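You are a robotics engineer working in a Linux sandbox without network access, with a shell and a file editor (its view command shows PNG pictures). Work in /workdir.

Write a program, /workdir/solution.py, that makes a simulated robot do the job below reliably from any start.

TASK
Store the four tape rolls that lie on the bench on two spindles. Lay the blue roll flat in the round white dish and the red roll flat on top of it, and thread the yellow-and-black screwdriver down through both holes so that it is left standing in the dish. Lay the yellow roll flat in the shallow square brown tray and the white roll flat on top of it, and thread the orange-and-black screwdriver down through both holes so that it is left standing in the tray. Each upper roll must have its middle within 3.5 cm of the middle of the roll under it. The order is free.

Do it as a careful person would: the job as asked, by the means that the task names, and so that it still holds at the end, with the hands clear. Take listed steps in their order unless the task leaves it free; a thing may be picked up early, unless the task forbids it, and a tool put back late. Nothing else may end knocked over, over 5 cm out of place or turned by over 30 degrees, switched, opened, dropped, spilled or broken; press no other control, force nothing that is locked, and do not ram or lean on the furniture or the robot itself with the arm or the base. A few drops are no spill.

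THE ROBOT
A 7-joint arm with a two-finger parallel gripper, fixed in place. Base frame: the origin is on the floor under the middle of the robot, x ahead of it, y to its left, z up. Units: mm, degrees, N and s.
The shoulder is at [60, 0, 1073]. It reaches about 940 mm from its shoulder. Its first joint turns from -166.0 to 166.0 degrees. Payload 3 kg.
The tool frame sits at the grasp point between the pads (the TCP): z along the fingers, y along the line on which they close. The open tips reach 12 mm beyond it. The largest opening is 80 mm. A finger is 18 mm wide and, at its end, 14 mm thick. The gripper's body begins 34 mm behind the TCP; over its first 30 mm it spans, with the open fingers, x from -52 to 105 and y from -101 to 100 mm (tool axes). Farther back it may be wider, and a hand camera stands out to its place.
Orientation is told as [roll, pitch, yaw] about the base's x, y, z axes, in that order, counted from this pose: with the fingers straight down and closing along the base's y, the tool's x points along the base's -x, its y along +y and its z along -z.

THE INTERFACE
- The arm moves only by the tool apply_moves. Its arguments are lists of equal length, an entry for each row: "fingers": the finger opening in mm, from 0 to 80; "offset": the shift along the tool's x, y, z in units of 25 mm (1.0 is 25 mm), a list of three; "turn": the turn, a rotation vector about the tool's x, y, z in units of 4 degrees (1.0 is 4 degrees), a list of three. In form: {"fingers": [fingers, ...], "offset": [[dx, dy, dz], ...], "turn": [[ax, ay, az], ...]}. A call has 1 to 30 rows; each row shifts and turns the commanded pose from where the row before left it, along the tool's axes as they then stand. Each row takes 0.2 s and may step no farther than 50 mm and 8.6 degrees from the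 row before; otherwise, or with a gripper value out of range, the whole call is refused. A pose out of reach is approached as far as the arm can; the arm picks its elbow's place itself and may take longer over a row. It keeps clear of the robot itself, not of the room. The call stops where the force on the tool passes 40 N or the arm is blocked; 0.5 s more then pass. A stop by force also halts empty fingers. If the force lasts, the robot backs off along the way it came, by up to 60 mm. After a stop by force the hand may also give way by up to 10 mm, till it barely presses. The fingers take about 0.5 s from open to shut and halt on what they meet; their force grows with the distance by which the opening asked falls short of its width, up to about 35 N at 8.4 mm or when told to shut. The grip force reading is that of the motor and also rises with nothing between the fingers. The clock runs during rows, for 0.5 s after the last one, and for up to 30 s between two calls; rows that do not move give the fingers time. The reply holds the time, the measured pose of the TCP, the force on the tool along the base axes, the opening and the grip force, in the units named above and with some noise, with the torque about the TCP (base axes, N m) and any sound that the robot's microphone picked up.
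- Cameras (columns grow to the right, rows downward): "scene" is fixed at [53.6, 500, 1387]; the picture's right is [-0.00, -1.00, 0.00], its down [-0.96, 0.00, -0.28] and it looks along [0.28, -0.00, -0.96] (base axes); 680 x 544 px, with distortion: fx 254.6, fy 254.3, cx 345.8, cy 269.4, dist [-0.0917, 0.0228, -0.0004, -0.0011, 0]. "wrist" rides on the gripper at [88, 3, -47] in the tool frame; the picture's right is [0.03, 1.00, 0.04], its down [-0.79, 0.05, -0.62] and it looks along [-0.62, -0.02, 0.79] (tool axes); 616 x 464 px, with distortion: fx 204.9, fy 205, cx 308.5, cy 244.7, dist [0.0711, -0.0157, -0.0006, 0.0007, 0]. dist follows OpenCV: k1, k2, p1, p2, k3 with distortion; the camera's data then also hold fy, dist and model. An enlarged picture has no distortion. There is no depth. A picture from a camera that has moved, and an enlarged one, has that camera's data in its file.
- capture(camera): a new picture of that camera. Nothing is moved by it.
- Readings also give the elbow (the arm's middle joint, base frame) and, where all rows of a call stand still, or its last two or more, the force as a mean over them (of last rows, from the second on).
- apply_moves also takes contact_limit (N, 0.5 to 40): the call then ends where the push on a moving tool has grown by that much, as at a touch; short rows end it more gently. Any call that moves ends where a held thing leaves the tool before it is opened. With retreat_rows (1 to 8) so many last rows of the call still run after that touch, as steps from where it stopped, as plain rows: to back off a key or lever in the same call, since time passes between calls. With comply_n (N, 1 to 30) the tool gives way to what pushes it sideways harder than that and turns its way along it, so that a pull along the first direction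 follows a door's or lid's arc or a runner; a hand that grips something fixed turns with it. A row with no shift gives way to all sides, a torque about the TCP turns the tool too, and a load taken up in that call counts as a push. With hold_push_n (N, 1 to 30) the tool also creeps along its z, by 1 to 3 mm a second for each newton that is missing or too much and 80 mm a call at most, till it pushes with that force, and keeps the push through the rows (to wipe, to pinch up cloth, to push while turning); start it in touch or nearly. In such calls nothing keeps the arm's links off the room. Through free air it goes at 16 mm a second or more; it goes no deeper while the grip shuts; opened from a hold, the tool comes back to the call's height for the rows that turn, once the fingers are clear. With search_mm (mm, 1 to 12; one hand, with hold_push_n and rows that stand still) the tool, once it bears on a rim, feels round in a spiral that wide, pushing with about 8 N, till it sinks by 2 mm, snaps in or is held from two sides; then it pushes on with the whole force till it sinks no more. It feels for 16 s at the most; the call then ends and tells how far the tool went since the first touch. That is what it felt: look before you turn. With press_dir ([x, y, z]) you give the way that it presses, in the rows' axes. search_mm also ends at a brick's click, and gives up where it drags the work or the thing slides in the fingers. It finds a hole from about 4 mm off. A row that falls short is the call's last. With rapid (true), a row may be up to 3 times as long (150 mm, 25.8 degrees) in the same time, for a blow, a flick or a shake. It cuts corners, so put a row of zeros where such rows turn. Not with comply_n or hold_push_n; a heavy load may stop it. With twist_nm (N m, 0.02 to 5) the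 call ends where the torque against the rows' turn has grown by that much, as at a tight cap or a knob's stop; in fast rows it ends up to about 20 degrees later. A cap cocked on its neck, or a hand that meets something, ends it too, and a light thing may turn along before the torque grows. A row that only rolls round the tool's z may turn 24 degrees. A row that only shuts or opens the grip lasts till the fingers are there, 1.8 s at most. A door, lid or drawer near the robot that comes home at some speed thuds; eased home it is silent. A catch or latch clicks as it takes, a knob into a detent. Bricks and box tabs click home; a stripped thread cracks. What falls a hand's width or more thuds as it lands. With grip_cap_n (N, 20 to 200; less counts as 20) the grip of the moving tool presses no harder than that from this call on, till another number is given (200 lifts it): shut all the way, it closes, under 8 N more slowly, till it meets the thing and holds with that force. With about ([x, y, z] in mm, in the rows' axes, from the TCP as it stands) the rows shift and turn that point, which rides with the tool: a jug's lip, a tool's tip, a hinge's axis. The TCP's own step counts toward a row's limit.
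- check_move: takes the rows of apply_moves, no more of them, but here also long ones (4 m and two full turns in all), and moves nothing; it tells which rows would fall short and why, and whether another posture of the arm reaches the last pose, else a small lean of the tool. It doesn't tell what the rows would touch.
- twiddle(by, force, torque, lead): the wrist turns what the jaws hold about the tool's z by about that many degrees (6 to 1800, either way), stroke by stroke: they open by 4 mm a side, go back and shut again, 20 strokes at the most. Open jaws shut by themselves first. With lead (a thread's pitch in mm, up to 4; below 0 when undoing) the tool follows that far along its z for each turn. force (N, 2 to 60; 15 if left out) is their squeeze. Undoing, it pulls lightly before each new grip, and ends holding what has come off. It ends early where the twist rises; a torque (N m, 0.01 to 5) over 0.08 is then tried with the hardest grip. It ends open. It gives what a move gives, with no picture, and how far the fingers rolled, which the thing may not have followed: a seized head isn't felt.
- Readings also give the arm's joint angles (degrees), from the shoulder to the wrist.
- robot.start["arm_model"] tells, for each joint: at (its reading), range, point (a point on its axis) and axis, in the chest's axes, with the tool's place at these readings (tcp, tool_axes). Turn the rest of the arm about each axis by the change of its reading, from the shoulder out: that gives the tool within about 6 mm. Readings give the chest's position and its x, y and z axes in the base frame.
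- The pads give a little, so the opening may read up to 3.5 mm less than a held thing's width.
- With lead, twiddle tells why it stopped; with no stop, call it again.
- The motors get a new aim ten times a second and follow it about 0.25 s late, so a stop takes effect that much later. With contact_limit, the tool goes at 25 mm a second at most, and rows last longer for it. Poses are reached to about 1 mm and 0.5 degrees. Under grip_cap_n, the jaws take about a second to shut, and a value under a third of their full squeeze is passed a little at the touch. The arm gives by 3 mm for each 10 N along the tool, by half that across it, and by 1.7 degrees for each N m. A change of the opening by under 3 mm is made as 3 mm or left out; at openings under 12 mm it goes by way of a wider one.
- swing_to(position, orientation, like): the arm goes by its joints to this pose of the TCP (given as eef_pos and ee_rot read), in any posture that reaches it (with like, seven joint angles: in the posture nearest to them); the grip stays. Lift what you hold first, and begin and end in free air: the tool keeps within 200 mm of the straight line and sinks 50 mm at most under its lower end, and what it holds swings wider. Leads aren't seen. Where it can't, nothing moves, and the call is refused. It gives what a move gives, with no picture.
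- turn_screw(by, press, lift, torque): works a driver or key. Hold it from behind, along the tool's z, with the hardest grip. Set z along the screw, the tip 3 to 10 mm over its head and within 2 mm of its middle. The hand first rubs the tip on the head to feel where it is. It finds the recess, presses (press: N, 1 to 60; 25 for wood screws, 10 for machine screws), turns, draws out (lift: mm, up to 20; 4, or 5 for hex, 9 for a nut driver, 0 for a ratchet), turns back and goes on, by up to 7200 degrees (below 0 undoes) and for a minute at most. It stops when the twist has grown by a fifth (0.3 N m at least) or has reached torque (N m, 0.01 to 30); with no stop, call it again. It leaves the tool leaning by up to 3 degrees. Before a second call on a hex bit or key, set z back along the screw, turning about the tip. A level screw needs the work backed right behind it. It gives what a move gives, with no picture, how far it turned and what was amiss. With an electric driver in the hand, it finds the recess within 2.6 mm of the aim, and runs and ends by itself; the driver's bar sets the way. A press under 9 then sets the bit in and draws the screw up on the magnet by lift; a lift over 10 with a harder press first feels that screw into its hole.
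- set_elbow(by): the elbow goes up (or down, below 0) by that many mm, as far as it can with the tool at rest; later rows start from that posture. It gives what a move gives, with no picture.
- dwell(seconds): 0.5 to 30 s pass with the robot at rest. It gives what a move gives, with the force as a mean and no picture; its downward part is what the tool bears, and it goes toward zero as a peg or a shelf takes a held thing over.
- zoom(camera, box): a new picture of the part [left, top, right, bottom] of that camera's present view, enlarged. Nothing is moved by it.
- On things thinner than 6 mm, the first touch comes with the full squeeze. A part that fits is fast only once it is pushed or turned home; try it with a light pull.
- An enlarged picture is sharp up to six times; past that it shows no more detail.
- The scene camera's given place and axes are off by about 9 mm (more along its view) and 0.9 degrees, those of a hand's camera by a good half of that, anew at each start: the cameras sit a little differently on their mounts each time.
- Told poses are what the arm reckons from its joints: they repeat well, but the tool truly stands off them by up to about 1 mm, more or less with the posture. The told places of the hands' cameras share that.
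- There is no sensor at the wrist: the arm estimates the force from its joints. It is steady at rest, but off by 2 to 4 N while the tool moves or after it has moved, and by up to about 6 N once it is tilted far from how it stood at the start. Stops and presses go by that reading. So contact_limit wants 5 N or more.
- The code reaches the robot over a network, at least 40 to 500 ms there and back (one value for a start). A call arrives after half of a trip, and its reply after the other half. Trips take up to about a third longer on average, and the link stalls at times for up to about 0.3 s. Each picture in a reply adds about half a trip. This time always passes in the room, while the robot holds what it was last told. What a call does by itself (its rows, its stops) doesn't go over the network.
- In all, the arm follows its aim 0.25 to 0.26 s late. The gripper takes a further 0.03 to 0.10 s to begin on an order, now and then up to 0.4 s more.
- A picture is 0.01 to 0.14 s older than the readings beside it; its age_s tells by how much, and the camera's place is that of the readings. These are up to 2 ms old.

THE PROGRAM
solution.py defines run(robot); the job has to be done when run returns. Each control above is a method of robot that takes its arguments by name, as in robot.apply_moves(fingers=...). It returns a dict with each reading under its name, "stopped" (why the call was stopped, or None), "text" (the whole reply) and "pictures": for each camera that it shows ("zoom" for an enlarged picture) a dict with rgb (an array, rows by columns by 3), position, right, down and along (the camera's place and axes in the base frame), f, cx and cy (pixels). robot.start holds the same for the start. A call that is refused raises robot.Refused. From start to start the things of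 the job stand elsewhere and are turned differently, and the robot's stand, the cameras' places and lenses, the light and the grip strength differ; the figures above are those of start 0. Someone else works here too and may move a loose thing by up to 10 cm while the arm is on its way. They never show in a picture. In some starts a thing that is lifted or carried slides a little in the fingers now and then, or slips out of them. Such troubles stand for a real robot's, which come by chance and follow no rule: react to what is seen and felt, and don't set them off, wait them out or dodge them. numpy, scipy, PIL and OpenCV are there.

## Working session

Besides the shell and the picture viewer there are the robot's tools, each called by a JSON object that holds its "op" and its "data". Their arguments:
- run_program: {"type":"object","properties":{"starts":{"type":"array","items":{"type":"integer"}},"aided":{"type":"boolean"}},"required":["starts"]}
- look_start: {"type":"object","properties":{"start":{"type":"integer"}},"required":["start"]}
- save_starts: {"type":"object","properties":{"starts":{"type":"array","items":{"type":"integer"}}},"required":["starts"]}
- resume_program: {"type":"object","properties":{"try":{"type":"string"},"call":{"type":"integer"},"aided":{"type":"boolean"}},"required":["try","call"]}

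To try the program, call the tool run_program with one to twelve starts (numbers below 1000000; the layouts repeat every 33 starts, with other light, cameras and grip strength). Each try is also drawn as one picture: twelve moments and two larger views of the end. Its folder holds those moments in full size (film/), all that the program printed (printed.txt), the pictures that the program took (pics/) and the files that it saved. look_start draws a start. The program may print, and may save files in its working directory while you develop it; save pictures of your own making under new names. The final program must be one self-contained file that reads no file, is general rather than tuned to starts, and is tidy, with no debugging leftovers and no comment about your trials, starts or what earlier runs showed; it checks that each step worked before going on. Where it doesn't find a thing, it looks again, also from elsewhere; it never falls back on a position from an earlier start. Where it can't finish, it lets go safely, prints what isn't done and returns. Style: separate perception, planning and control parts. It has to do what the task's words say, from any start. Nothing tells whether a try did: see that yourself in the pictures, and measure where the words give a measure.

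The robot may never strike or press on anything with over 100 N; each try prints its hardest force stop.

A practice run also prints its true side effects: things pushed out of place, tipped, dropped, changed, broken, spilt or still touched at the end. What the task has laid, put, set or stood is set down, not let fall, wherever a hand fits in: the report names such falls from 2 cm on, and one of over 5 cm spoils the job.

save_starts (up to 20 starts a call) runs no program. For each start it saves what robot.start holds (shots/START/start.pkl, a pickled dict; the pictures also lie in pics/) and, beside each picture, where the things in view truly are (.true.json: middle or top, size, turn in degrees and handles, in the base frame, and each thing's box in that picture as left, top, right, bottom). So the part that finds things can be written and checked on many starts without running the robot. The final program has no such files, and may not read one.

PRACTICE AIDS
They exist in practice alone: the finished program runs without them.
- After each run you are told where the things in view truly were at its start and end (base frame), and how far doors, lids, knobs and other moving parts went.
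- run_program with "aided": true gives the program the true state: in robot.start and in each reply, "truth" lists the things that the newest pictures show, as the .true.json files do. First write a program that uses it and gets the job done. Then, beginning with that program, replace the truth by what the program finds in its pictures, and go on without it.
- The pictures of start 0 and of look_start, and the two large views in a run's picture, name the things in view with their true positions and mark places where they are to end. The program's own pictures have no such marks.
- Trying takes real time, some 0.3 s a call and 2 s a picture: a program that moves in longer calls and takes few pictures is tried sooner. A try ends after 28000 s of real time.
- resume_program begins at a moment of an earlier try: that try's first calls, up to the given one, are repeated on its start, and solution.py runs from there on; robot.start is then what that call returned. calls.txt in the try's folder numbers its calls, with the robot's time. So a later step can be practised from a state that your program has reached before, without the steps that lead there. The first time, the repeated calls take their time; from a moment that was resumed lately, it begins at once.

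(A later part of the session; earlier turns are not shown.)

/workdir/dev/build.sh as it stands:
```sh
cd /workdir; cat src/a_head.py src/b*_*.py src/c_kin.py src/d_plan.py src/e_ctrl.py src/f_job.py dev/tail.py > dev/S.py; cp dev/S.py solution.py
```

```bash
cd /workdir && cat dev/tail.py dev/data.py dev/lg.py dev/ed.py dev/py; head -5 runs/040_start228/calls.txt; awk '$0 ~ /./' runs/040_start228/calls.txt | sed -n 150,185p | cut -c1-170; ls runs/040_start228/pics | sed -n 100,130p | tr '\n' ' '
```

```text
import pickle,time,traceback,itertools
KEY={'blue roll':'blue','red roll':'red','yellow roll':'yellow','white roll':'white',DISH:'dish',TRAY:'tray',DRIVERS[0]:'sy',DRIVERS[1]:'so'}
def parse(things,prev=None):
    o={};rolls=[]
    for x in things:
        n=x['name']
        if n=='parcel tape roll': rolls.append(x)
        elif n=='trinket dish' and 'centre' in x:o['dish']=x
        elif n=='brown tray':o['tray']=dict(x,centre=x['top'])
        elif n=='tray':o['tray']=x
        elif n=='flat screwdriver':o['sy']=x
        elif n=='cross screwdriver':o['so']=x
    names=['blue','red','yellow','white']
    if 0<len(rolls)<4 and prev and all(k in prev for k in names):
        names=min(itertools.combinations(names,len(rolls)),key=lambda c:sum(np.linalg.norm(np.subtract(prev[k]['centre'],r['centre']))**.3 for k,r in zip(c,rolls)))
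    for k,r in zip(names,rolls):o[k]=r
    return o
def true_frame(n,x,B,tool=None):
    c=np.array(x['centre'],float); A=turn([0,0,x['yaw']])
    if n in DRIVERS:
        if x['tilt']<2 and c[2]<B+18: return lying(n,[*(c-A[:,0]*DRIVER_LENGTH[n]/2)[:2],B],x['yaw'])
        if tool is not None: c=c+3.2*tool.axes[:,2]
        d=unit(c-np.array(x['handles'][0])); A=turn(bearing(d)*UP)@turn([0,-np.degrees(np.arcsin(d[2])),0])
        return Frame(c-A[:,0]*DRIVER_LENGTH[n]/2,A)
    return Frame([c[0],c[1],c[2]-24 if n in ROLLS else B],A)
class Spy:
    def __init__(s,r):
        s.r=r; s.start=r.start; s.Refused=r.Refused; s.t=parse(r.start.get('truth',[])); s.job=None
        s.log=[('start',{},{k:(v if k!='pictures' else {c:{a:b for a,b in p.items() if a!='rgb'} for c,p in v.items()}) for k,v in r.start.items()})]
        s.B=s.t['dish']['foot_top_z'][0] if 'dish' in s.t else 0
    def __getattr__(s,n):
        def f(**kw):
            rep=getattr(s.r,n)(**kw); s.t.update(parse(rep.get('truth',[]),s.t)); j=s.job
            tag='/'.join(x.name for x in traceback.extract_stack() if x.name[0]=='_' and x.name not in('_run_module_as_main','_run_code','_attempt','_bring','_apply','_follow') or x.name in('find','feel','grip'))
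            if n=='capture': kw=dict(kw,state=dict(things={k:(v.origin,v.axes) for k,v in j.scene.things.items()},load=j.arm.load and (j.arm.load.name,j.arm.load.frame.origin,j.arm.load.frame.axes),bench=j.scene.bench,front=j.scene.front and (j.scene.front.origin,j.scene.front.axes),mount=(j.scene.mount.origin,j.scene.mount.axes)),true=dict(s.t))
            s.log.append((n,dict(kw,tag=tag),{k:(v if k!='pictures' else {c:{a:b for a,b in p.items() if a!='rgb'} for c,p in v.items()}) for k,v in rep.items()}))
            if rep.get('stopped'): note('stopped',tag,rep['stopped'][:90])
            return rep
        return f
SPY=None; OUT=None
def note(*a):
    if SPY: print(len(SPY.log)-1,*a,file=OUT,flush=True)
    elif OUT: print(*a,file=OUT)
def true_error(name,frame,tool=None):
    if not SPY or KEY[name] not in SPY.t: return ''
    x=SPY.t[KEY[name]]; t=true_frame(name,x,SPY.B,tool)
    if name in DRIVERS: return 'err %s tip %s'%((frame.place([37,0,0])-t.place([37,0,0])).round(1),(frame.place([210,0,0])-t.place([210,0,0])).round(1))
    return 'err %s tilt %.1f/%s'%((frame.place(24*UP)-t.place(24*UP)).round(1),frame.tilt(),x.get('tilt'))
def note_seen(name,best):
    note(' seen',name,*(('%.2f %.2f'%(best.score,best.seen),best.frame.origin.round(),true_error(name,best.frame)) if best else ['NONE']))
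def note_held(name,tool,held,best):
    f=tool.inverse()@best.frame
    note(' held',name,'%.2f %.2f'%(best.score,best.seen),held.origin.round(1),f.origin.round(1),true_error(name,best.frame,tool),'| was',true_error(name,tool@held,tool))
def note_plan(planner,purpose,costs,paths):
    note(' plan',purpose,'cost %.0f'%costs.min(),'ok %d/%d'%(np.isfinite(costs).sum(),len(costs)),paths[np.argmin(costs)][-1 if purpose!='travel' else 0].round(),'cpu %.0f'%time.process_time())
np.set_printoptions(suppress=True,linewidth=200)
real_run=run; real_init=Job.__init__
def spy_init(self,robot): real_init(self,robot); robot.job=self
def run(robot):
    global SPY,OUT
    SPY=Spy(robot); OUT=open('dev.txt','w'); Job.__init__=spy_init
    try: real_run(SPY)
    except Exception: note(traceback.format_exc()); print(traceback.format_exc()[-600:])
    finally:
        note('END',{k:(np.round(v['centre']).tolist(),v.get('tilt')) for k,v in SPY.t.items()},'bench err %.1f'%(SPY.job.scene.bench-SPY.B))
        OUT.close(); pickle.dump(SPY.log,open('log.pkl','wb')); np.save('tall.npy',SPY.job.scene.tall.data)
import sys,glob,pickle,types; sys.path.insert(0,'/workdir/dev')
import cv2,numpy as np,S
KEY=S.KEY
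def tool(r): return S.Frame(r['eef_pos'],S.Rotation.from_euler('xyz',r['ee_rot'],degrees=True).as_matrix()@S.FINGERS_DOWN)
def load(run):
    """captures of a run: namespace(i,tag,pic,file,reading,true,things,load,bench,mount,tool,B)"""
    L=pickle.load(open(run+'/log.pkl','rb')); t0=S.parse(L[0][2].get('truth',[])); B=t0['dish']['foot_top_z'][0] if t0 else None
    files=[f for f in sorted(glob.glob(run+'/pics/*.png')) if '/000_' not in f]; out=[]
    for i,(n,kw,rep) in enumerate(L):
        if 'eef_pos' in rep: last=rep
        if n=='capture' and len(out)<len(files):
            st=kw['state']
            out.append(types.SimpleNamespace(run=run,i=i,tag=kw['tag'].replace('_run_module_as_main/_run_code/',''),pic=list(rep['pictures'].values())[0],file=files[len(out)],reading=last,true=kw['true'],B=B,
              things={k:S.Frame(*v) for k,v in st['things'].items()},load=st['load'] and S.Load(st['load'][0],S.Frame(*st['load'][1:])),bench=st['bench'],front=st.get('front') and S.Frame(*st['front']),mount=S.Frame(*st['mount']),tool=tool(last)))
    for e in out: e.final_mount=out[-1].mount; e.final_bench=out[-1].bench
    return out
def shot(e):
    pic=dict(e.pic,rgb=cv2.imread(e.file)[...,::-1].copy())
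    a=S.Arm(types.SimpleNamespace(start=e.reading,capture=lambda camera:{'pictures':{'wrist':pic}})); return a.shot()
def view(e): return S.View(shot(e),e.final_mount)
def true(e,n): return S.true_frame(n,e.true[KEY[n]],e.B,e.tool if e.load and e.load.name==n else None)
def at(run,i): return [e for e in load(run) if e.i==i][0]
def tile(n,f,v,txt='',size=290):
    lk=S.looks(n,f.local(v.camera.origin)); o,st,seen=S.trace_edges(lk,f,v,6.); r=S.rate(n,f,v)
    P=v.project(f.place(lk.edges)); Q=P[seen] if seen.sum()>5 else P; Q=np.vstack([Q]+[v.project(f.place(sp)) for _,sp in lk.patches]).clip(0,620); c=(Q.min(0)+Q.max(0))/2; k=size/(np.ptp(Q,axis=0).max()*1.35+8)
    im=cv2.warpAffine(v.rgb*(.6+.4*v.clear[...,None]),np.c_[np.eye(2)*k,size/2-c*k],(size,size),flags=cv2.INTER_CUBIC).clip(0,255)[...,::-1].astype(np.uint8).copy()
    u=lambda p:tuple(map(int,np.clip(np.rint((p-c)*k+size/2),-999,999)))
    for p,a,s in zip(P,st/(1+(o/2.2)**4),seen): cv2.circle(im,u(p),1 if s else 0,(int(255*(1-a)),int(255*a),int(255*(1-a))),-1)
    for _,sp in lk.patches:
        for p in v.project(f.place(sp)): cv2.circle(im,u(p),0,(255,255,255),-1)
    cv2.putText(im,'%.2f e%.2f p%s s%.2f'%(r.score,S.rate.last[0],np.round(S.rate.last[1],2),r.seen),(2,14),0,.45,(255,255,255)); cv2.putText(im,txt,(2,size-5),0,.45,(255,255,255))
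    return im
def tiles(T,cols=6):
    T=list(T)
    while len(T)%cols: T.append(T[0]*0)
    cv2.imwrite('/workdir/view/s.png',np.vstack([np.hstack(T[i:i+cols]) for i in range(0,len(T),cols)]))
def world(run,i):
    """planner as it stood after call i (beliefs from the next capture)"""
    L=pickle.load(open(run+'/log.pkl','rb')); st=L[0][2]; E=load(run); e=([e for e in E if e.i>i] or E[-1:])[0]
    r=[rep for n,kw,rep in L[:i+1] if 'eef_pos' in rep][-1]
    arm=S.Arm(types.SimpleNamespace(start=r)); k=S.Kinematics(st); arm.pose[3]=S.wrap(arm.pose[3],k.azimuth(arm.pose)+45)
    sc=S.Scene(st['pictures']['scene']['position'],e.bench); sc.things=dict(e.things); sc.mount=e.mount; sc.front=e.front; sc.tall=S.cKDTree(np.load(run+'/tall.npy'))
    sc.berths={k:[true(E[0],n) for n in k if KEY[n] in E[0].true] for k in(S.ROLLS,S.DRIVERS)}
    if e.load and 2<r['width']<36 and r['grasp_force']>5: arm.load=e.load
    S.OUT=sys.stdout
    return S.Planner(k,sc,arm),e
import pickle,sys; sys.path.insert(0,'/workdir/dev')
import S,numpy as np
L=pickle.load(open('/workdir/runs/'+sys.argv[1]+'/log.pkl','rb')); t={}
for i,(n,kw,r) in enumerate(L):
    new=S.parse(r.get('truth',[]),t); t.update(new)
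    if int(sys.argv[2])<=i<=int(sys.argv[3]):
        print(i,n[:5],kw.get('tag','')[-22:],len(kw.get('offset',[])) or '',r.get('time',''),np.round(r.get('eef_pos',[])),np.round(r.get('ee_rot',[])),r.get('width',''),r.get('grasp_force',''),(r.get('stopped') or '')[11:45],*[(*map(int,x['centre']),int(x['yaw']),x.get('tilt')) if k in new else '-' for k in sys.argv[4:] for x in [t[k]]],[l for l in r['text'].split('\n') if 'sound' in l or 'heard' in l] or '')
def sub(path, a, b, n=1):
    s=open(path).read(); assert s.count(a)>=1,(path,a); open(path,'w').write(s.replace(a,b) if n==0 else s.replace(a,b,n))
def between(path,a,b,new):
    s=open(path).read(); i=s.index(a); j=s.index(b,i); open(path,'w').write(s[:i]+new+s[j:])
#!/bin/sh
PYTHONPATH=$PYTHONPATH:/workdir/dev exec python3 "$@"
1 1.8 s apply_moves
2 2.0 s capture
3 3.1 s apply_moves
4 3.3 s capture
5 4.5 s apply_moves
150 317.1 s dwell
151 319.4 s apply_moves
152 321.3 s apply_moves
153 322.8 s apply_moves
154 325.3 s apply_moves
155 332.2 s apply_moves
156 332.4 s capture
157 335.3 s apply_moves
158 335.4 s capture
159 338.5 s apply_moves
160 338.7 s capture
161 341.8 s apply_moves
162 342.0 s capture
163 346.2 s apply_moves
164 346.4 s capture
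165 350.6 s apply_moves
166 350.8 s capture
167 354.7 s apply_moves
168 355.7 s set_elbow
169 358.6 s swing_to
170 366.0 s apply_moves
171 368.0 s apply_moves
172 368.3 s capture
173 375.8 s apply_moves
174 378.2 s apply_moves
175 378.4 s capture
176 381.7 s apply_moves
177 381.9 s capture
178 386.1 s apply_moves
179 386.2 s capture
180 391.6 s apply_moves
181 391.8 s capture
182 397.2 s apply_moves
183 397.3 s capture
184 400.6 s apply_moves
185 400.8 s capture
165_wrist.png 167_wrist.json 167_wrist.png 172_wrist.json 172_wrist.png 174_wrist.json 174_wrist.png 177_wrist.json 177_wrist.png 187_wrist.json 187_wrist.png 189_wrist.json 189_wrist.png 191_wrist.json 191_wrist.png 193_wrist.json 193_wrist.png 196_wrist.json 196_wrist.png 198_wrist.json 198_wrist.png 205_wrist.json 205_wrist.png 208_wrist.json 208_wrist.png 210_wrist.json 210_wrist.png 213_wrist.json 213_wrist.png 215_wrist.json 215_wrist.png 
```

```bash
cd /workdir && sed -n 128,160p runs/040_start228/calls.txt | tr '\n' ';'; echo; ls runs/040_start228/pics | grep png | tr '\n' ' '; cat dev/pics.py | head -20; ls runs/040_start228/film
```

```text
128 256.2 s apply_moves;129 258.6 s apply_moves;130 260.1 s apply_moves;131 262.5 s apply_moves;132 269.7 s apply_moves;133 272.9 s apply_moves;134 273.2 s capture;135 275.1 s capture;136 283.8 s apply_moves;137 283.9 s capture;138 285.9 s apply_moves;139 286.1 s capture;140 289.1 s apply_moves;141 290.6 s apply_moves;142 295.4 s apply_moves;143 295.6 s capture;144 302.3 s apply_moves;145 302.5 s capture;146 307.6 s apply_moves;147 307.8 s capture;148 313.1 s apply_moves;149 316.0 s apply_moves;150 317.1 s dwell;151 319.4 s apply_moves;152 321.3 s apply_moves;153 322.8 s apply_moves;154 325.3 s apply_moves;155 332.2 s apply_moves;156 332.4 s capture;157 335.3 s apply_moves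;158 335.4 s capture;159 338.5 s apply_moves;160 338.7 s capture;
000_scene.png 000_wrist.png 002_wrist.png 004_wrist.png 006_wrist.png 009_wrist.png 012_wrist.png 014_wrist.png 016_wrist.png 018_wrist.png 021_wrist.png 023_wrist.png 025_wrist.png 027_wrist.png 034_wrist.png 036_wrist.png 039_wrist.png 041_wrist.png 047_wrist.png 050_wrist.png 055_wrist.png 058_wrist.png 065_wrist.png 068_wrist.png 070_wrist.png 075_wrist.png 078_wrist.png 085_wrist.png 088_wrist.png 090_wrist.png 097_wrist.png 098_wrist.png 100_wrist.png 102_wrist.png 107_wrist.png 110_wrist.png 117_wrist.png 119_wrist.png 121_wrist.png 126_wrist.png 129_wrist.png 135_wrist.png 138_wrist.png 140_wrist.png 145_wrist.png 147_wrist.png 150_wrist.png 162_wrist.png 163_wrist.png 165_wrist.png 167_wrist.png 172_wrist.png 174_wrist.png 177_wrist.png 187_wrist.png 189_wrist.png 191_wrist.png 193_wrist.png 196_wrist.png 198_wrist.png 205_wrist.png 208_wrist.png 210_wrist.png 213_wrist.png 215_wrist.png 217_wrist.png 219_wrist.png 221_wrist.png 224_wrist.png 226_wrist.png 228_wrist.png 230_wrist.png 232_wrist.png 234_wrist.png 243_wrist.png 245_wrist.png 247_wrist.png 249_wrist.png 252_wrist.png 254_wrist.png 256_wrist.png 258_wrist.png 260_wrist.png 269_wrist.png 271_wrist.png 273_wrist.png 275_wrist.png 277_wrist.png 281_wrist.png 283_wrist.png 314_wrist.png 315_wrist.png 317_wrist.png import pickle,glob,sys,json,cv2,numpy as np
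def load(run):
    """list of dict(i,tag,pic,reading,truth)"""
    L=pickle.load(open(run+'/log.pkl','rb'))
    files=[f for f in sorted(glob.glob(run+'/pics/*.png')) if '/000_' not in f]; out=[];k=0
    for i,(n,kw,rep) in enumerate(L):
        if 'eef_pos' in rep: last=rep
        if n in('capture','zoom'):
            pic=dict(list(rep['pictures'].values())[0]); pic['file']=files[k]; k+=1
            out.append(dict(i=i,tag=kw.get('tag'),pic=pic,reading=last,truth=rep.get('truth'),call=n,camera=kw.get('camera')))
    return out
def rgb(e):
    e['pic']['rgb']=cv2.imread(e['pic']['file'])[...,::-1].copy(); return e['pic']
00_0s.png
01_35s.png
02_77s.png
03_96s.png
04_125s.png
05_160s.png
06_205s.png
07_259s.png
08_325s.png
09_386s.png
10_480s.png
11_579s.png
```

```bash
cd /workdir; python3 - <<'E'
import cv2,numpy as np
R='runs/040_start228/'
ims=[cv2.imread(R+'pics/%03d_wrist.png'%i) for i in (167,172,174,177,187,189)]
cv2.imwrite('view/s.png',np.vstack([np.hstack(ims[:3]),np.hstack(ims[3:])]))
E
```

```text
(no output)
```

View /workdir/view/s.png

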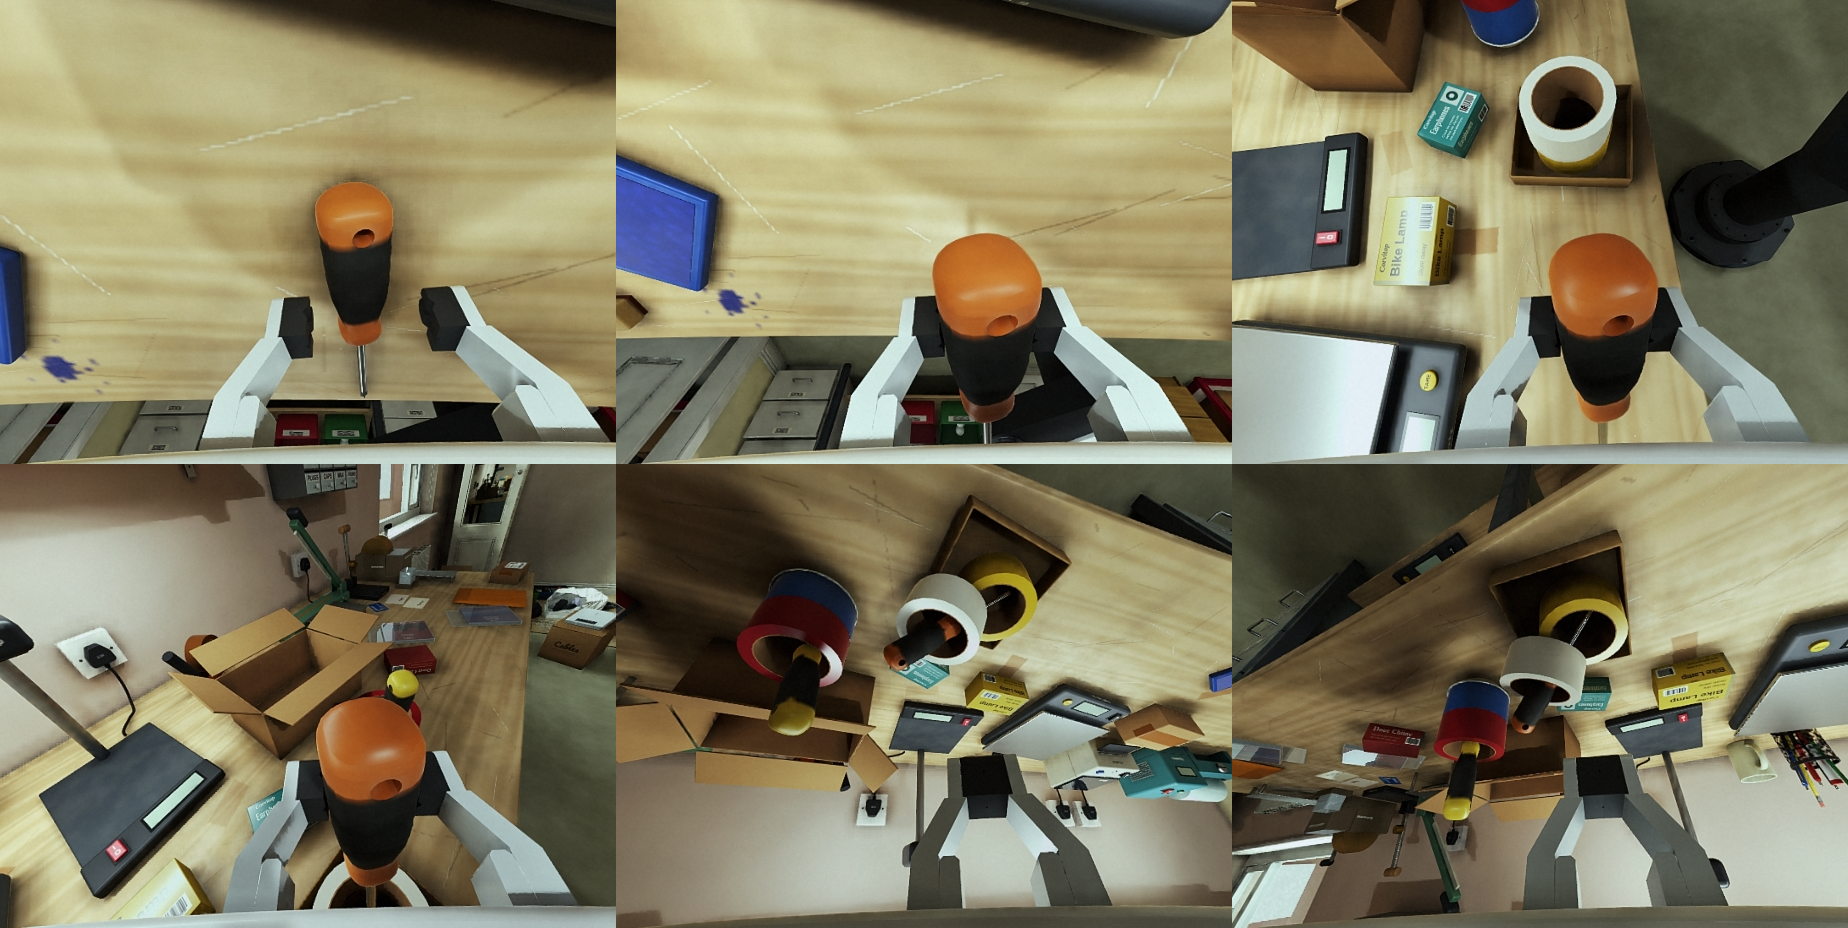

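View /workdir/runs/040_start228/film/08_325s.png

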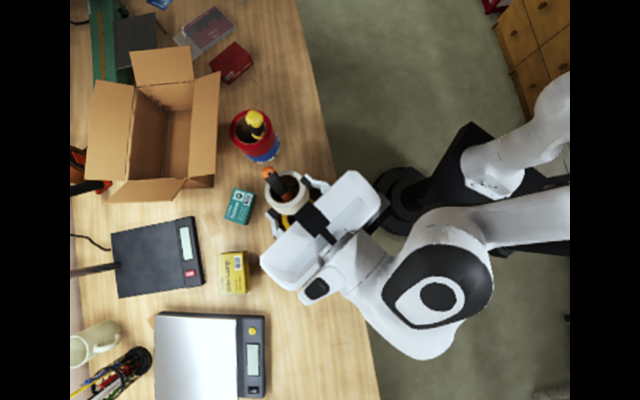

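```bash
cd /workdir && sh dev/build.sh && cat dev/exp.sh; cat /tmp/exp.py | head -40
```

```text
# builds solution.py = library + dev tail + the experiment in /tmp/exp.py (defines experiment(spy, arm, show))
cd /workdir; sh dev/build.sh; cat /tmp/exp.py >> solution.py; cat >> solution.py <<'EOT'
def run(robot):
    spy=Spy(robot); arm=Arm(spy)
    def show(*keys): print(spy.log[-1][2].get('time'),arm.pose.round(),arm.width,*[(*map(int,x['centre']),int(x['yaw']),x.get('tilt')) for k in keys for x in [spy.t[k]]])
    experiment(spy,arm,show)
EOT

def run(robot):
    arm=Arm(robot); rng=np.random.default_rng(1); arm.opening=0.0
    robot.capture(camera='scene')
    def T():
        r=robot.dwell(seconds=0.5); arm._read(r,arm.pose[3])
        x=sorted([x for x in r['truth'] if x['name']=='parcel tape roll' and x['centre'][1]>420 and x['centre'][0]<480],key=lambda x:x['centre'][2])
        return [np.array(a['centre']+[a['yaw'],a['tilt']]) for a in x]
    out=open('cyc.txt','w')
    for k in range(210):
        t=T()
        if len(t)<2: print('lost',k); break
        lo,up=t
        g=(-2.5,-1,0.3,2,3,4.5,7)[k%7]
        yaw=rng.uniform(-25,35); p=arm.pose.copy()
        p[:2]=lo[:2]+rng.normal(0,.8,2)+(turn((yaw-p[3])*UP)@(p[:3]-up[:3]))[:2]; p[3]=yaw; p[4:]=0; p[2]+=lo[2]+48-up[2]
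        arm.move(shifted(p,8*UP),stride=25)
        touched=arm.feel(shifted(p,g*UP),stride=1.5,force=5)
        gap=arm.pose[2]-p[2]
        arm.grip(arm.width+11)
        t=T()
        if len(t)<2: print('lost',k); break
        print(k,g,round(gap,1),int(touched),*(t[0]-lo)[[0,1,3]],*(t[1]-t[0])[:4],file=out,flush=True)
        if abs(t[1][2]-t[0][2]-48)>3: print('fell',k); break
        q=arm.pose.copy(); q[4:]=0; q[:3]=t[1][:3]+10*UP-43.5*pose_axes(q)[:,1]
        if np.linalg.norm(q[:2]-arm.pose[:2])>5: arm.move(shifted(arm.pose,40*UP),shifted(q,40*UP))
        arm.move(q); arm.grip(0.0); arm.move(shifted(q,10*UP),stride=5)
```

{"op": "run_program", "data": {"starts": [228,230], "aided": true}}

```text
start 228: the program ran to its end; ended at 355 s after 169 calls; force stops 0; side effects: none; picture: runs/041_start228/film.png
truly, at the start (base frame, mm): parcel tape roll middle [605.0, 266.0, 836.0], turned -39.0 degrees; trinket dish middle [670.0, 399.0, 824.0], turned 44.0 degrees; parcel tape roll middle [760.0, 151.0, 836.0], turned 100.0 degrees; flat screwdriver middle [372.0, 679.0, 827.0], turned -46.0 degrees; trinket dish top [670.0, 399.0, 820.0], turned 44.0 degrees; parcel tape roll middle [307.0, 563.0, 836.0], turned 122.0 degrees; brown tray top [456.0, 488.0, 815.0], turned -143.0 degrees; parcel tape roll middle [793.0, 347.0, 836.0], turned -150.0 degrees; cross screwdriver middle [204.0, 745.0, 827.0], turned -127.0 degrees; tray middle [456.0, 488.0, 827.0], turned -143.0 degrees; earphones box middle [607.0, 576.0, 829.0], turned -71.0 degrees; order carton front flap middle [762.0, 454.0, 949.0], turned to 163.6 degrees (shut 0.0, open 170.0)
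truly, at the end (base frame, mm): parcel tape roll middle [667.0, 399.0, 860.0], turned 65.0 degrees; trinket dish middle [668.0, 400.0, 824.0], turned 42.0 degrees; parcel tape roll middle [668.0, 397.0, 908.0], turned 45.0 degrees; flat screwdriver middle [646.0, 393.0, 925.0], turned -2.0 degrees; parcel tape roll middle [456.0, 488.0, 840.0], turned 146.0 degrees; brown tray top [456.0, 488.0, 815.0], turned -143.0 degrees; parcel tape roll middle [456.0, 488.0, 888.0], turned -144.0 degrees; cross screwdriver middle [475.0, 461.0, 916.0], turned 126.0 degrees; order carton front flap middle [762.0, 454.0, 949.0], turned to 163.6 degrees (shut 0.0, open 170.0)
truly, parts that move: order carton front flap turns from 0 (shut) to 170 (open) degrees: 163.6 at the start, 163.6 to 163.6 on the way, 163.6 at the end; postal scale tare button slides from 0 (shut) to 3 (open) mm: -0 at the start, -0 to -0 on the way, -0 at the end; barcode scanner power switch turns from -10 (shut) to 10 (open) degrees: -10 at the start, -10 to -10 on the way, -10 at the end; postal scale power switch turns from -10 (shut) to 10 (open) degrees: -10 at the start, -10 to -10 on the way, -10 at the end; order carton left flap turns from 0 (shut) to 170 (open) degrees: 138.1 at the start, 138.1 to 138.1 on the way, 138.1 at the end; order carton right flap turns from 0 (shut) to 170 (open) degrees: 155.3 at the start, 155.3 to 155.3 on the way, 155.3 at the end; order carton back flap turns from 0 (shut) to 170 (open) degrees: 154.8 at the start, 154.8 to 154.8 on the way, 154.8 at the end
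Both spindles are complete.

start 230: the program ran to its end; ended at 350 s after 184 calls; force stops 0; side effects: none; picture: runs/041_start230/film.png
truly, at the start (base frame, mm): parcel tape roll middle [591.0, 280.0, 835.0], turned -114.0 degrees; trinket dish middle [595.0, 467.0, 823.0], turned 119.0 degrees; parcel tape roll middle [793.0, 155.0, 835.0], turned 180.0 degrees; flat screwdriver middle [188.0, 704.0, 826.0], turned -149.0 degrees; trinket dish top [595.0, 467.0, 819.0], turned 119.0 degrees; parcel tape roll middle [285.0, 576.0, 835.0], turned -89.0 degrees; brown tray top [446.0, 521.0, 814.0], turned -124.0 degrees; parcel tape roll middle [744.0, 374.0, 835.0], turned -85.0 degrees; cross screwdriver middle [119.0, 789.0, 826.0], turned -119.0 degrees; tray middle [446.0, 521.0, 826.0], turned -124.0 degrees; order carton right flap middle [828.0, 463.0, 965.0], turned to 129.0 degrees (shut 0.0, open 170.0); order carton front flap middle [713.0, 623.0, 958.0], turned to 148.7 degrees (shut 0.0, open 170.0)
truly, at the end (base frame, mm): parcel tape roll middle [596.0, 469.0, 859.0], turned 47.0 degrees; trinket dish middle [595.0, 467.0, 823.0], turned 118.0 degrees; parcel tape roll middle [594.0, 468.0, 907.0], turned 91.0 degrees; flat screwdriver middle [582.0, 450.0, 924.0], turned 69.0 degrees; parcel tape roll middle [446.0, 522.0, 839.0], turned 132.0 degrees; brown tray top [446.0, 521.0, 814.0], turned -124.0 degrees; parcel tape roll middle [443.0, 523.0, 887.0], turned -84.0 degrees; cross screwdriver middle [470.0, 509.0, 916.0], turned 149.0 degrees
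truly, parts that move: order carton right flap turns from 0 (shut) to 170 (open) degrees: 129 at the start, 129 to 129 on the way, 129 at the end; order carton front flap turns from 0 (shut) to 170 (open) degrees: 148.7 at the start, 148.7 to 148.7 on the way, 148.7 at the end; barcode scanner power switch turns from -10 (shut) to 10 (open) degrees: -10 at the start, -10 to -10 on the way, -10 at the end; postal scale tare button slides from 0 (shut) to 3 (open) mm: -0 at the start, -0 to -0 on the way, -0 at the end; postal scale power switch turns from -10 (shut) to 10 (open) degrees: -10 at the start, -10 to -10 on the way, -10 at the end; order carton back flap turns from 0 (shut) to 170 (open) degrees: 145.1 at the start, 145.1 to 145.1 on the way, 145.1 at the end; order carton left flap turns from 0 (shut) to 170 (open) degrees: 122.3 at the start, 122.3 to 122.3 on the way, 122.3 at the end
Setback: the yellow screwdriver has slipped out of the fingers.
Both spindles are complete.
```

```bash
cd /workdir && sh dev/build.sh && cat >> solution.py <<'E'

def run(robot):
    def show(r):
        print(r['time'],r['eef_pos'],r['ee_rot'],r['width'],r['grasp_force'],r['wrist_force'],r.get('stopped'))
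        for x in r.get('truth',[]):
            if x['name'] in('parcel tape roll','cross screwdriver') and x['centre'][0]<560: print('   ',{k:v for k,v in x.items() if k in('name','centre','yaw','tilt','handles','size')})
    show(robot.start)
    r=robot.capture(camera='scene')
    for k in range(3): show(robot.dwell(seconds=0.5))
E
```

```text
(no output)
```

{"op": "resume_program", "data": {"try": "040_start228", "call": 150, "aided": true}}

```text
start 228: the program ran to its end; ended at 321 s after 4 calls; force stops 0; side effects: screwdriver is still touched; picture: runs/042_start228/film.png
truly, at the start (base frame, mm): parcel tape roll middle [605.0, 266.0, 836.0], turned -39.0 degrees; trinket dish middle [670.0, 399.0, 824.0], turned 44.0 degrees; parcel tape roll middle [760.0, 151.0, 836.0], turned 100.0 degrees; flat screwdriver middle [372.0, 679.0, 827.0], turned -46.0 degrees; trinket dish top [670.0, 399.0, 820.0], turned 44.0 degrees; parcel tape roll middle [307.0, 563.0, 836.0], turned 122.0 degrees; brown tray top [456.0, 488.0, 815.0], turned -143.0 degrees; parcel tape roll middle [793.0, 347.0, 836.0], turned -150.0 degrees; cross screwdriver middle [204.0, 745.0, 827.0], turned -127.0 degrees; tray middle [456.0, 488.0, 827.0], turned -143.0 degrees; earphones box middle [607.0, 576.0, 829.0], turned -71.0 degrees; order carton front flap middle [762.0, 454.0, 949.0], turned to 163.6 degrees (shut 0.0, open 170.0)
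truly, at the end (base frame, mm): parcel tape roll middle [667.0, 402.0, 860.0], turned 34.0 degrees; trinket dish middle [667.0, 400.0, 824.0], turned 42.0 degrees; parcel tape roll middle [668.0, 402.0, 908.0], turned 45.0 degrees; flat screwdriver middle [646.0, 398.0, 925.0], turned -7.0 degrees; parcel tape roll middle [456.0, 490.0, 840.0], turned 172.0 degrees; brown tray top [456.0, 488.0, 815.0], turned -143.0 degrees; parcel tape roll middle [456.0, 494.0, 888.0], turned -144.0 degrees; cross screwdriver middle [467.0, 488.0, 918.0], turned 169.0 degrees; tray middle [456.0, 488.0, 827.0], turned -143.0 degrees; earphones box middle [607.0, 576.0, 829.0], turned -71.0 degrees; bike lamp box middle [513.0, 732.0, 834.0], turned -50.0 degrees; order carton front flap middle [762.0, 454.0, 949.0], turned to 163.6 degrees (shut 0.0, open 170.0); order carton left flap middle [765.0, 657.0, 961.0], turned to 138.1 degrees (shut 0.0, open 170.0); postal scale tare button middle [381.0, 828.0, 841.0], slid to -0.0 (shut 0.0, open 3.0); barcode scanner power switch middle [613.0, 810.0, 835.0], turned to -10.0 degrees (shut -10.0, open 10.0); order carton middle [861.0, 529.0, 872.0], turned -53.0 degrees
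truly, parts that move: order carton front flap turns from 0 (shut) to 170 (open) degrees: 163.6 at the start, 163.6 to 163.6 on the way, 163.6 at the end; postal scale tare button slides from 0 (shut) to 3 (open) mm: -0 at the start, -0 to -0 on the way, -0 at the end; order carton left flap turns from 0 (shut) to 170 (open) degrees: 138.1 at the start, 138.1 to 138.1 on the way, 138.1 at the end; barcode scanner power switch turns from -10 (shut) to 10 (open) degrees: -10 at the start, -10 to -10 on the way, -10 at the end; postal scale power switch turns from -10 (shut) to 10 (open) degrees: -10 at the start, -10 to -10 on the way, -10 at the end; order carton right flap turns from 0 (shut) to 170 (open) degrees: 155.3 at the start, 155.3 to 155.3 on the way, 155.3 at the end; order carton back flap turns from 0 (shut) to 170 (open) degrees: 154.8 at the start, 154.8 to 154.8 on the way, 154.8 at the end
317.1 [473.0, 486.7, 982.1] [-101.6, 89.7, 68.6] 32.5 39.8 [-0.2, -0.1, 1.0] None
    {'name': 'parcel tape roll', 'centre': [456.0, 490.0, 840.0], 'size': [104.0, 104.0, 48.0], 'yaw': 172.0, 'tilt': 0}
    {'name': 'parcel tape roll', 'centre': [456.0, 494.0, 888.0], 'size': [104.0, 104.0, 48.0], 'yaw': -144.0, 'tilt': 0}
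    {'name': 'cross screwdriver', 'centre': [467.0, 488.0, 918.0], 'size': [204.0, 34.0, 31.0], 'yaw': 169.0, 'tilt': 84, 'handles': [[473.0, 486.0, 974.0]]}
318.6 [473.0, 486.7, 982.1] [-102.3, 89.8, 67.9] 32.5 39.5 [-0.1, 0.0, 1.1] None
    {'name': 'parcel tape roll', 'centre': [456.0, 490.0, 840.0], 'size': [104.0, 104.0, 48.0], 'yaw': 172.0, 'tilt': 0}
    {'name': 'parcel tape roll', 'centre': [456.0, 494.0, 888.0], 'size': [104.0, 104.0, 48.0], 'yaw': -144.0, 'tilt': 0}
    {'name': 'cross screwdriver', 'centre': [467.0, 488.0, 918.0], 'size': [204.0, 34.0, 31.0], 'yaw': 169.0, 'tilt': 84, 'handles': [[473.0, 486.0, 974.0]]}
319.7 [473.0, 486.7, 982.1] [-103.0, 89.8, 67.2] 32.5 40.1 [-0.1, -0.1, 1.0] None
    {'name': 'parcel tape roll', 'centre': [456.0, 490.0, 840.0], 'size': [104.0, 104.0, 48.0], 'yaw': 172.0, 'tilt': 0}
    {'name': 'parcel tape roll', 'centre': [456.0, 494.0, 888.0], 'size': [104.0, 104.0, 48.0], 'yaw': -144.0, 'tilt': 0}
    {'name': 'cross screwdriver', 'centre': [467.0, 488.0, 918.0], 'size': [204.0, 34.0, 31.0], 'yaw': 169.0, 'tilt': 84, 'handles': [[473.0, 486.0, 974.0]]}
320.9 [473.0, 486.7, 982.1] [-103.1, 89.8, 67.1] 32.5 39.7 [-0.2, -0.1, 1.1] None
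    {'name': 'parcel tape roll', 'centre': [456.0, 490.0, 840.0], 'size': [104.0, 104.0, 48.0], 'yaw': 172.0, 'tilt': 0}
    {'name': 'parcel tape roll', 'centre': [456.0, 494.0, 888.0], 'size': [104.0, 104.0, 48.0], 'yaw': -144.0, 'tilt': 0}
    {'name': 'cross screwdriver', 'centre': [467.0, 488.0, 918.0], 'size': [204.0, 34.0, 31.0], 'yaw': 169.0, 'tilt': 84, 'handles': [[473.0, 486.0, 974.0]]}
```

{"op": "resume_program", "data": {"try": "040_start228", "call": 151, "aided": true}}

```text
start 228: the program ran to its end; ended at 323 s after 4 calls; force stops 0; side effects: screwdriver is still touched; picture: runs/043_start228/film.png
truly, at the start (base frame, mm): parcel tape roll middle [605.0, 266.0, 836.0], turned -39.0 degrees; trinket dish middle [670.0, 399.0, 824.0], turned 44.0 degrees; parcel tape roll middle [760.0, 151.0, 836.0], turned 100.0 degrees; flat screwdriver middle [372.0, 679.0, 827.0], turned -46.0 degrees; trinket dish top [670.0, 399.0, 820.0], turned 44.0 degrees; parcel tape roll middle [307.0, 563.0, 836.0], turned 122.0 degrees; brown tray top [456.0, 488.0, 815.0], turned -143.0 degrees; parcel tape roll middle [793.0, 347.0, 836.0], turned -150.0 degrees; cross screwdriver middle [204.0, 745.0, 827.0], turned -127.0 degrees; tray middle [456.0, 488.0, 827.0], turned -143.0 degrees; earphones box middle [607.0, 576.0, 829.0], turned -71.0 degrees; order carton front flap middle [762.0, 454.0, 949.0], turned to 163.6 degrees (shut 0.0, open 170.0)
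truly, at the end (base frame, mm): parcel tape roll middle [667.0, 402.0, 860.0], turned 34.0 degrees; trinket dish middle [667.0, 400.0, 824.0], turned 42.0 degrees; parcel tape roll middle [668.0, 402.0, 908.0], turned 45.0 degrees; flat screwdriver middle [646.0, 398.0, 925.0], turned -7.0 degrees; parcel tape roll middle [456.0, 490.0, 840.0], turned 172.0 degrees; parcel tape roll middle [456.0, 494.0, 888.0], turned -144.0 degrees; cross screwdriver middle [485.0, 484.0, 917.0], turned 170.0 degrees; tray middle [456.0, 488.0, 827.0], turned -143.0 degrees; earphones box middle [607.0, 576.0, 829.0], turned -71.0 degrees; order carton front flap middle [762.0, 454.0, 949.0], turned to 163.6 degrees (shut 0.0, open 170.0); bike lamp box middle [513.0, 732.0, 834.0], turned -50.0 degrees; order carton left flap middle [765.0, 657.0, 961.0], turned to 138.1 degrees (shut 0.0, open 170.0); barcode scanner power switch middle [613.0, 810.0, 835.0], turned to -10.0 degrees (shut -10.0, open 10.0); order carton middle [861.0, 529.0, 872.0], turned -53.0 degrees; postal scale tare button middle [381.0, 828.0, 841.0], slid to -0.0 (shut 0.0, open 3.0)
truly, parts that move: order carton front flap turns from 0 (shut) to 170 (open) degrees: 163.6 at the start, 163.6 to 163.6 on the way, 163.6 at the end; order carton left flap turns from 0 (shut) to 170 (open) degrees: 138.1 at the start, 138.1 to 138.1 on the way, 138.1 at the end; postal scale tare button slides from 0 (shut) to 3 (open) mm: -0 at the start, -0 to -0 on the way, -0 at the end; barcode scanner power switch turns from -10 (shut) to 10 (open) degrees: -10 at the start, -10 to -10 on the way, -10 at the end
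319.4 [501.7, 481.3, 978.4] [-1.7, 80.0, 168.2] 32.5 40.4 [-0.9, 0.4, 4.4] None
    {'name': 'parcel tape roll', 'centre': [456.0, 490.0, 840.0], 'size': [104.0, 104.0, 48.0], 'yaw': 172.0, 'tilt': 0}
    {'name': 'parcel tape roll', 'centre': [456.0, 494.0, 888.0], 'size': [104.0, 104.0, 48.0], 'yaw': -144.0, 'tilt': 0}
    {'name': 'cross screwdriver', 'centre': [485.0, 484.0, 917.0], 'size': [204.0, 34.0, 31.0], 'yaw': 170.0, 'tilt': 74, 'handles': [[501.0, 481.0, 971.0]]}
320.9 [501.6, 481.3, 978.4] [-1.5, 80.0, 168.4] 32.5 39.2 [-0.7, 0.5, 4.1] None
    {'name': 'parcel tape roll', 'centre': [456.0, 490.0, 840.0], 'size': [104.0, 104.0, 48.0], 'yaw': 172.0, 'tilt': 0}
    {'name': 'parcel tape roll', 'centre': [456.0, 494.0, 888.0], 'size': [104.0, 104.0, 48.0], 'yaw': -144.0, 'tilt': 0}
    {'name': 'cross screwdriver', 'centre': [485.0, 484.0, 917.0], 'size': [204.0, 34.0, 31.0], 'yaw': 170.0, 'tilt': 74, 'handles': [[501.0, 481.0, 971.0]]}
322.0 [501.6, 481.3, 978.4] [-1.4, 80.0, 168.4] 32.5 39.8 [-0.7, 0.3, 4.2] None
    {'name': 'parcel tape roll', 'centre': [456.0, 490.0, 840.0], 'size': [104.0, 104.0, 48.0], 'yaw': 172.0, 'tilt': 0}
    {'name': 'parcel tape roll', 'centre': [456.0, 494.0, 888.0], 'size': [104.0, 104.0, 48.0], 'yaw': -144.0, 'tilt': 0}
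    {'name': 'cross screwdriver', 'centre': [485.0, 484.0, 917.0], 'size': [204.0, 34.0, 31.0], 'yaw': 170.0, 'tilt': 74, 'handles': [[501.0, 481.0, 971.0]]}
323.2 [501.6, 481.3, 978.4] [-1.3, 80.0, 168.5] 32.5 39.4 [-0.7, 0.3, 4.2] None
    {'name': 'parcel tape roll', 'centre': [456.0, 490.0, 840.0], 'size': [104.0, 104.0, 48.0], 'yaw': 172.0, 'tilt': 0}
    {'name': 'parcel tape roll', 'centre': [456.0, 494.0, 888.0], 'size': [104.0, 104.0, 48.0], 'yaw': -144.0, 'tilt': 0}
    {'name': 'cross screwdriver', 'centre': [485.0, 484.0, 917.0], 'size': [204.0, 34.0, 31.0], 'yaw': 170.0, 'tilt': 74, 'handles': [[501.0, 481.0, 971.0]]}
```

{"op": "resume_program", "data": {"try": "040_start228", "call": 152, "aided": true}}

```text
start 228: the program ran to its end; ended at 325 s after 4 calls; force stops 0; side effects: tape x19 doesn't lie flat; picture: runs/044_start228/film.png
truly, at the start (base frame, mm): parcel tape roll middle [605.0, 266.0, 836.0], turned -39.0 degrees; trinket dish middle [670.0, 399.0, 824.0], turned 44.0 degrees; parcel tape roll middle [760.0, 151.0, 836.0], turned 100.0 degrees; flat screwdriver middle [372.0, 679.0, 827.0], turned -46.0 degrees; trinket dish top [670.0, 399.0, 820.0], turned 44.0 degrees; parcel tape roll middle [307.0, 563.0, 836.0], turned 122.0 degrees; brown tray top [456.0, 488.0, 815.0], turned -143.0 degrees; parcel tape roll middle [793.0, 347.0, 836.0], turned -150.0 degrees; cross screwdriver middle [204.0, 745.0, 827.0], turned -127.0 degrees; tray middle [456.0, 488.0, 827.0], turned -143.0 degrees; earphones box middle [607.0, 576.0, 829.0], turned -71.0 degrees; order carton front flap middle [762.0, 454.0, 949.0], turned to 163.6 degrees (shut 0.0, open 170.0)
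truly, at the end (base frame, mm): parcel tape roll middle [667.0, 402.0, 860.0], turned 34.0 degrees; trinket dish middle [667.0, 400.0, 824.0], turned 42.0 degrees; parcel tape roll middle [668.0, 402.0, 908.0], turned 45.0 degrees; flat screwdriver middle [646.0, 398.0, 925.0], turned -7.0 degrees; parcel tape roll middle [450.0, 501.0, 840.0], turned 162.0 degrees; parcel tape roll middle [513.0, 473.0, 880.0], turned -37.0 degrees; cross screwdriver middle [496.0, 486.0, 877.0], turned 162.0 degrees; tray middle [456.0, 489.0, 827.0], turned -143.0 degrees; earphones box middle [607.0, 576.0, 829.0], turned -71.0 degrees; order carton front flap middle [762.0, 454.0, 949.0], turned to 163.6 degrees (shut 0.0, open 170.0); bike lamp box middle [513.0, 732.0, 834.0], turned -50.0 degrees; order carton left flap middle [765.0, 657.0, 961.0], turned to 138.1 degrees (shut 0.0, open 170.0); barcode scanner power switch middle [613.0, 810.0, 835.0], turned to -10.0 degrees (shut -10.0, open 10.0); order carton middle [861.0, 529.0, 872.0], turned -53.0 degrees; postal scale tare button middle [381.0, 828.0, 841.0], slid to -0.0 (shut 0.0, open 3.0)
truly, parts that move: order carton front flap turns from 0 (shut) to 170 (open) degrees: 163.6 at the start, 163.6 to 163.6 on the way, 163.6 at the end; order carton left flap turns from 0 (shut) to 170 (open) degrees: 138.1 at the start, 138.1 to 138.1 on the way, 138.1 at the end; postal scale tare button slides from 0 (shut) to 3 (open) mm: -0 at the start, -0 to -0 on the way, -0 at the end; barcode scanner power switch turns from -10 (shut) to 10 (open) degrees: -10 at the start, -10 to -10 on the way, -10 at the end
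321.3 [501.8, 481.1, 978.4] [-0.9, 79.9, 169.0] 43.4 0.0 [-1.5, -0.5, 0.3] None
    {'name': 'parcel tape roll', 'centre': [450.0, 501.0, 840.0], 'size': [104.0, 104.0, 48.0], 'yaw': 162.0, 'tilt': 0}
    {'name': 'parcel tape roll', 'centre': [513.0, 473.0, 880.0], 'size': [104.0, 104.0, 48.0], 'yaw': -37.0, 'tilt': 19}
    {'name': 'cross screwdriver', 'centre': [496.0, 486.0, 877.0], 'size': [204.0, 34.0, 31.0], 'yaw': 162.0, 'tilt': 28, 'handles': [[544.0, 471.0, 903.0]]}
322.8 [501.8, 481.1, 978.4] [-0.9, 79.9, 169.0] 43.4 0.2 [-1.7, -0.5, 0.3] None
    {'name': 'parcel tape roll', 'centre': [450.0, 501.0, 840.0], 'size': [104.0, 104.0, 48.0], 'yaw': 162.0, 'tilt': 0}
    {'name': 'parcel tape roll', 'centre': [513.0, 473.0, 880.0], 'size': [104.0, 104.0, 48.0], 'yaw': -37.0, 'tilt': 19}
    {'name': 'cross screwdriver', 'centre': [496.0, 486.0, 877.0], 'size': [204.0, 34.0, 31.0], 'yaw': 162.0, 'tilt': 28, 'handles': [[544.0, 471.0, 903.0]]}
323.9 [501.8, 481.1, 978.4] [-0.9, 79.9, 169.0] 43.4 0.1 [-1.6, -0.4, 0.3] None
    {'name': 'parcel tape roll', 'centre': [450.0, 501.0, 840.0], 'size': [104.0, 104.0, 48.0], 'yaw': 162.0, 'tilt': 0}
    {'name': 'parcel tape roll', 'centre': [513.0, 473.0, 880.0], 'size': [104.0, 104.0, 48.0], 'yaw': -37.0, 'tilt': 19}
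    {'name': 'cross screwdriver', 'centre': [496.0, 486.0, 877.0], 'size': [204.0, 34.0, 31.0], 'yaw': 162.0, 'tilt': 28, 'handles': [[544.0, 471.0, 903.0]]}
325.1 [501.8, 481.1, 978.4] [-0.8, 79.9, 169.0] 43.4 0.1 [-1.6, -0.5, 0.4] None
    {'name': 'parcel tape roll', 'centre': [450.0, 501.0, 840.0], 'size': [104.0, 104.0, 48.0], 'yaw': 162.0, 'tilt': 0}
    {'name': 'parcel tape roll', 'centre': [513.0, 473.0, 880.0], 'size': [104.0, 104.0, 48.0], 'yaw': -37.0, 'tilt': 19}
    {'name': 'cross screwdriver', 'centre': [496.0, 486.0, 877.0], 'size': [204.0, 34.0, 31.0], 'yaw': 162.0, 'tilt': 28, 'handles': [[544.0, 471.0, 903.0]]}
```

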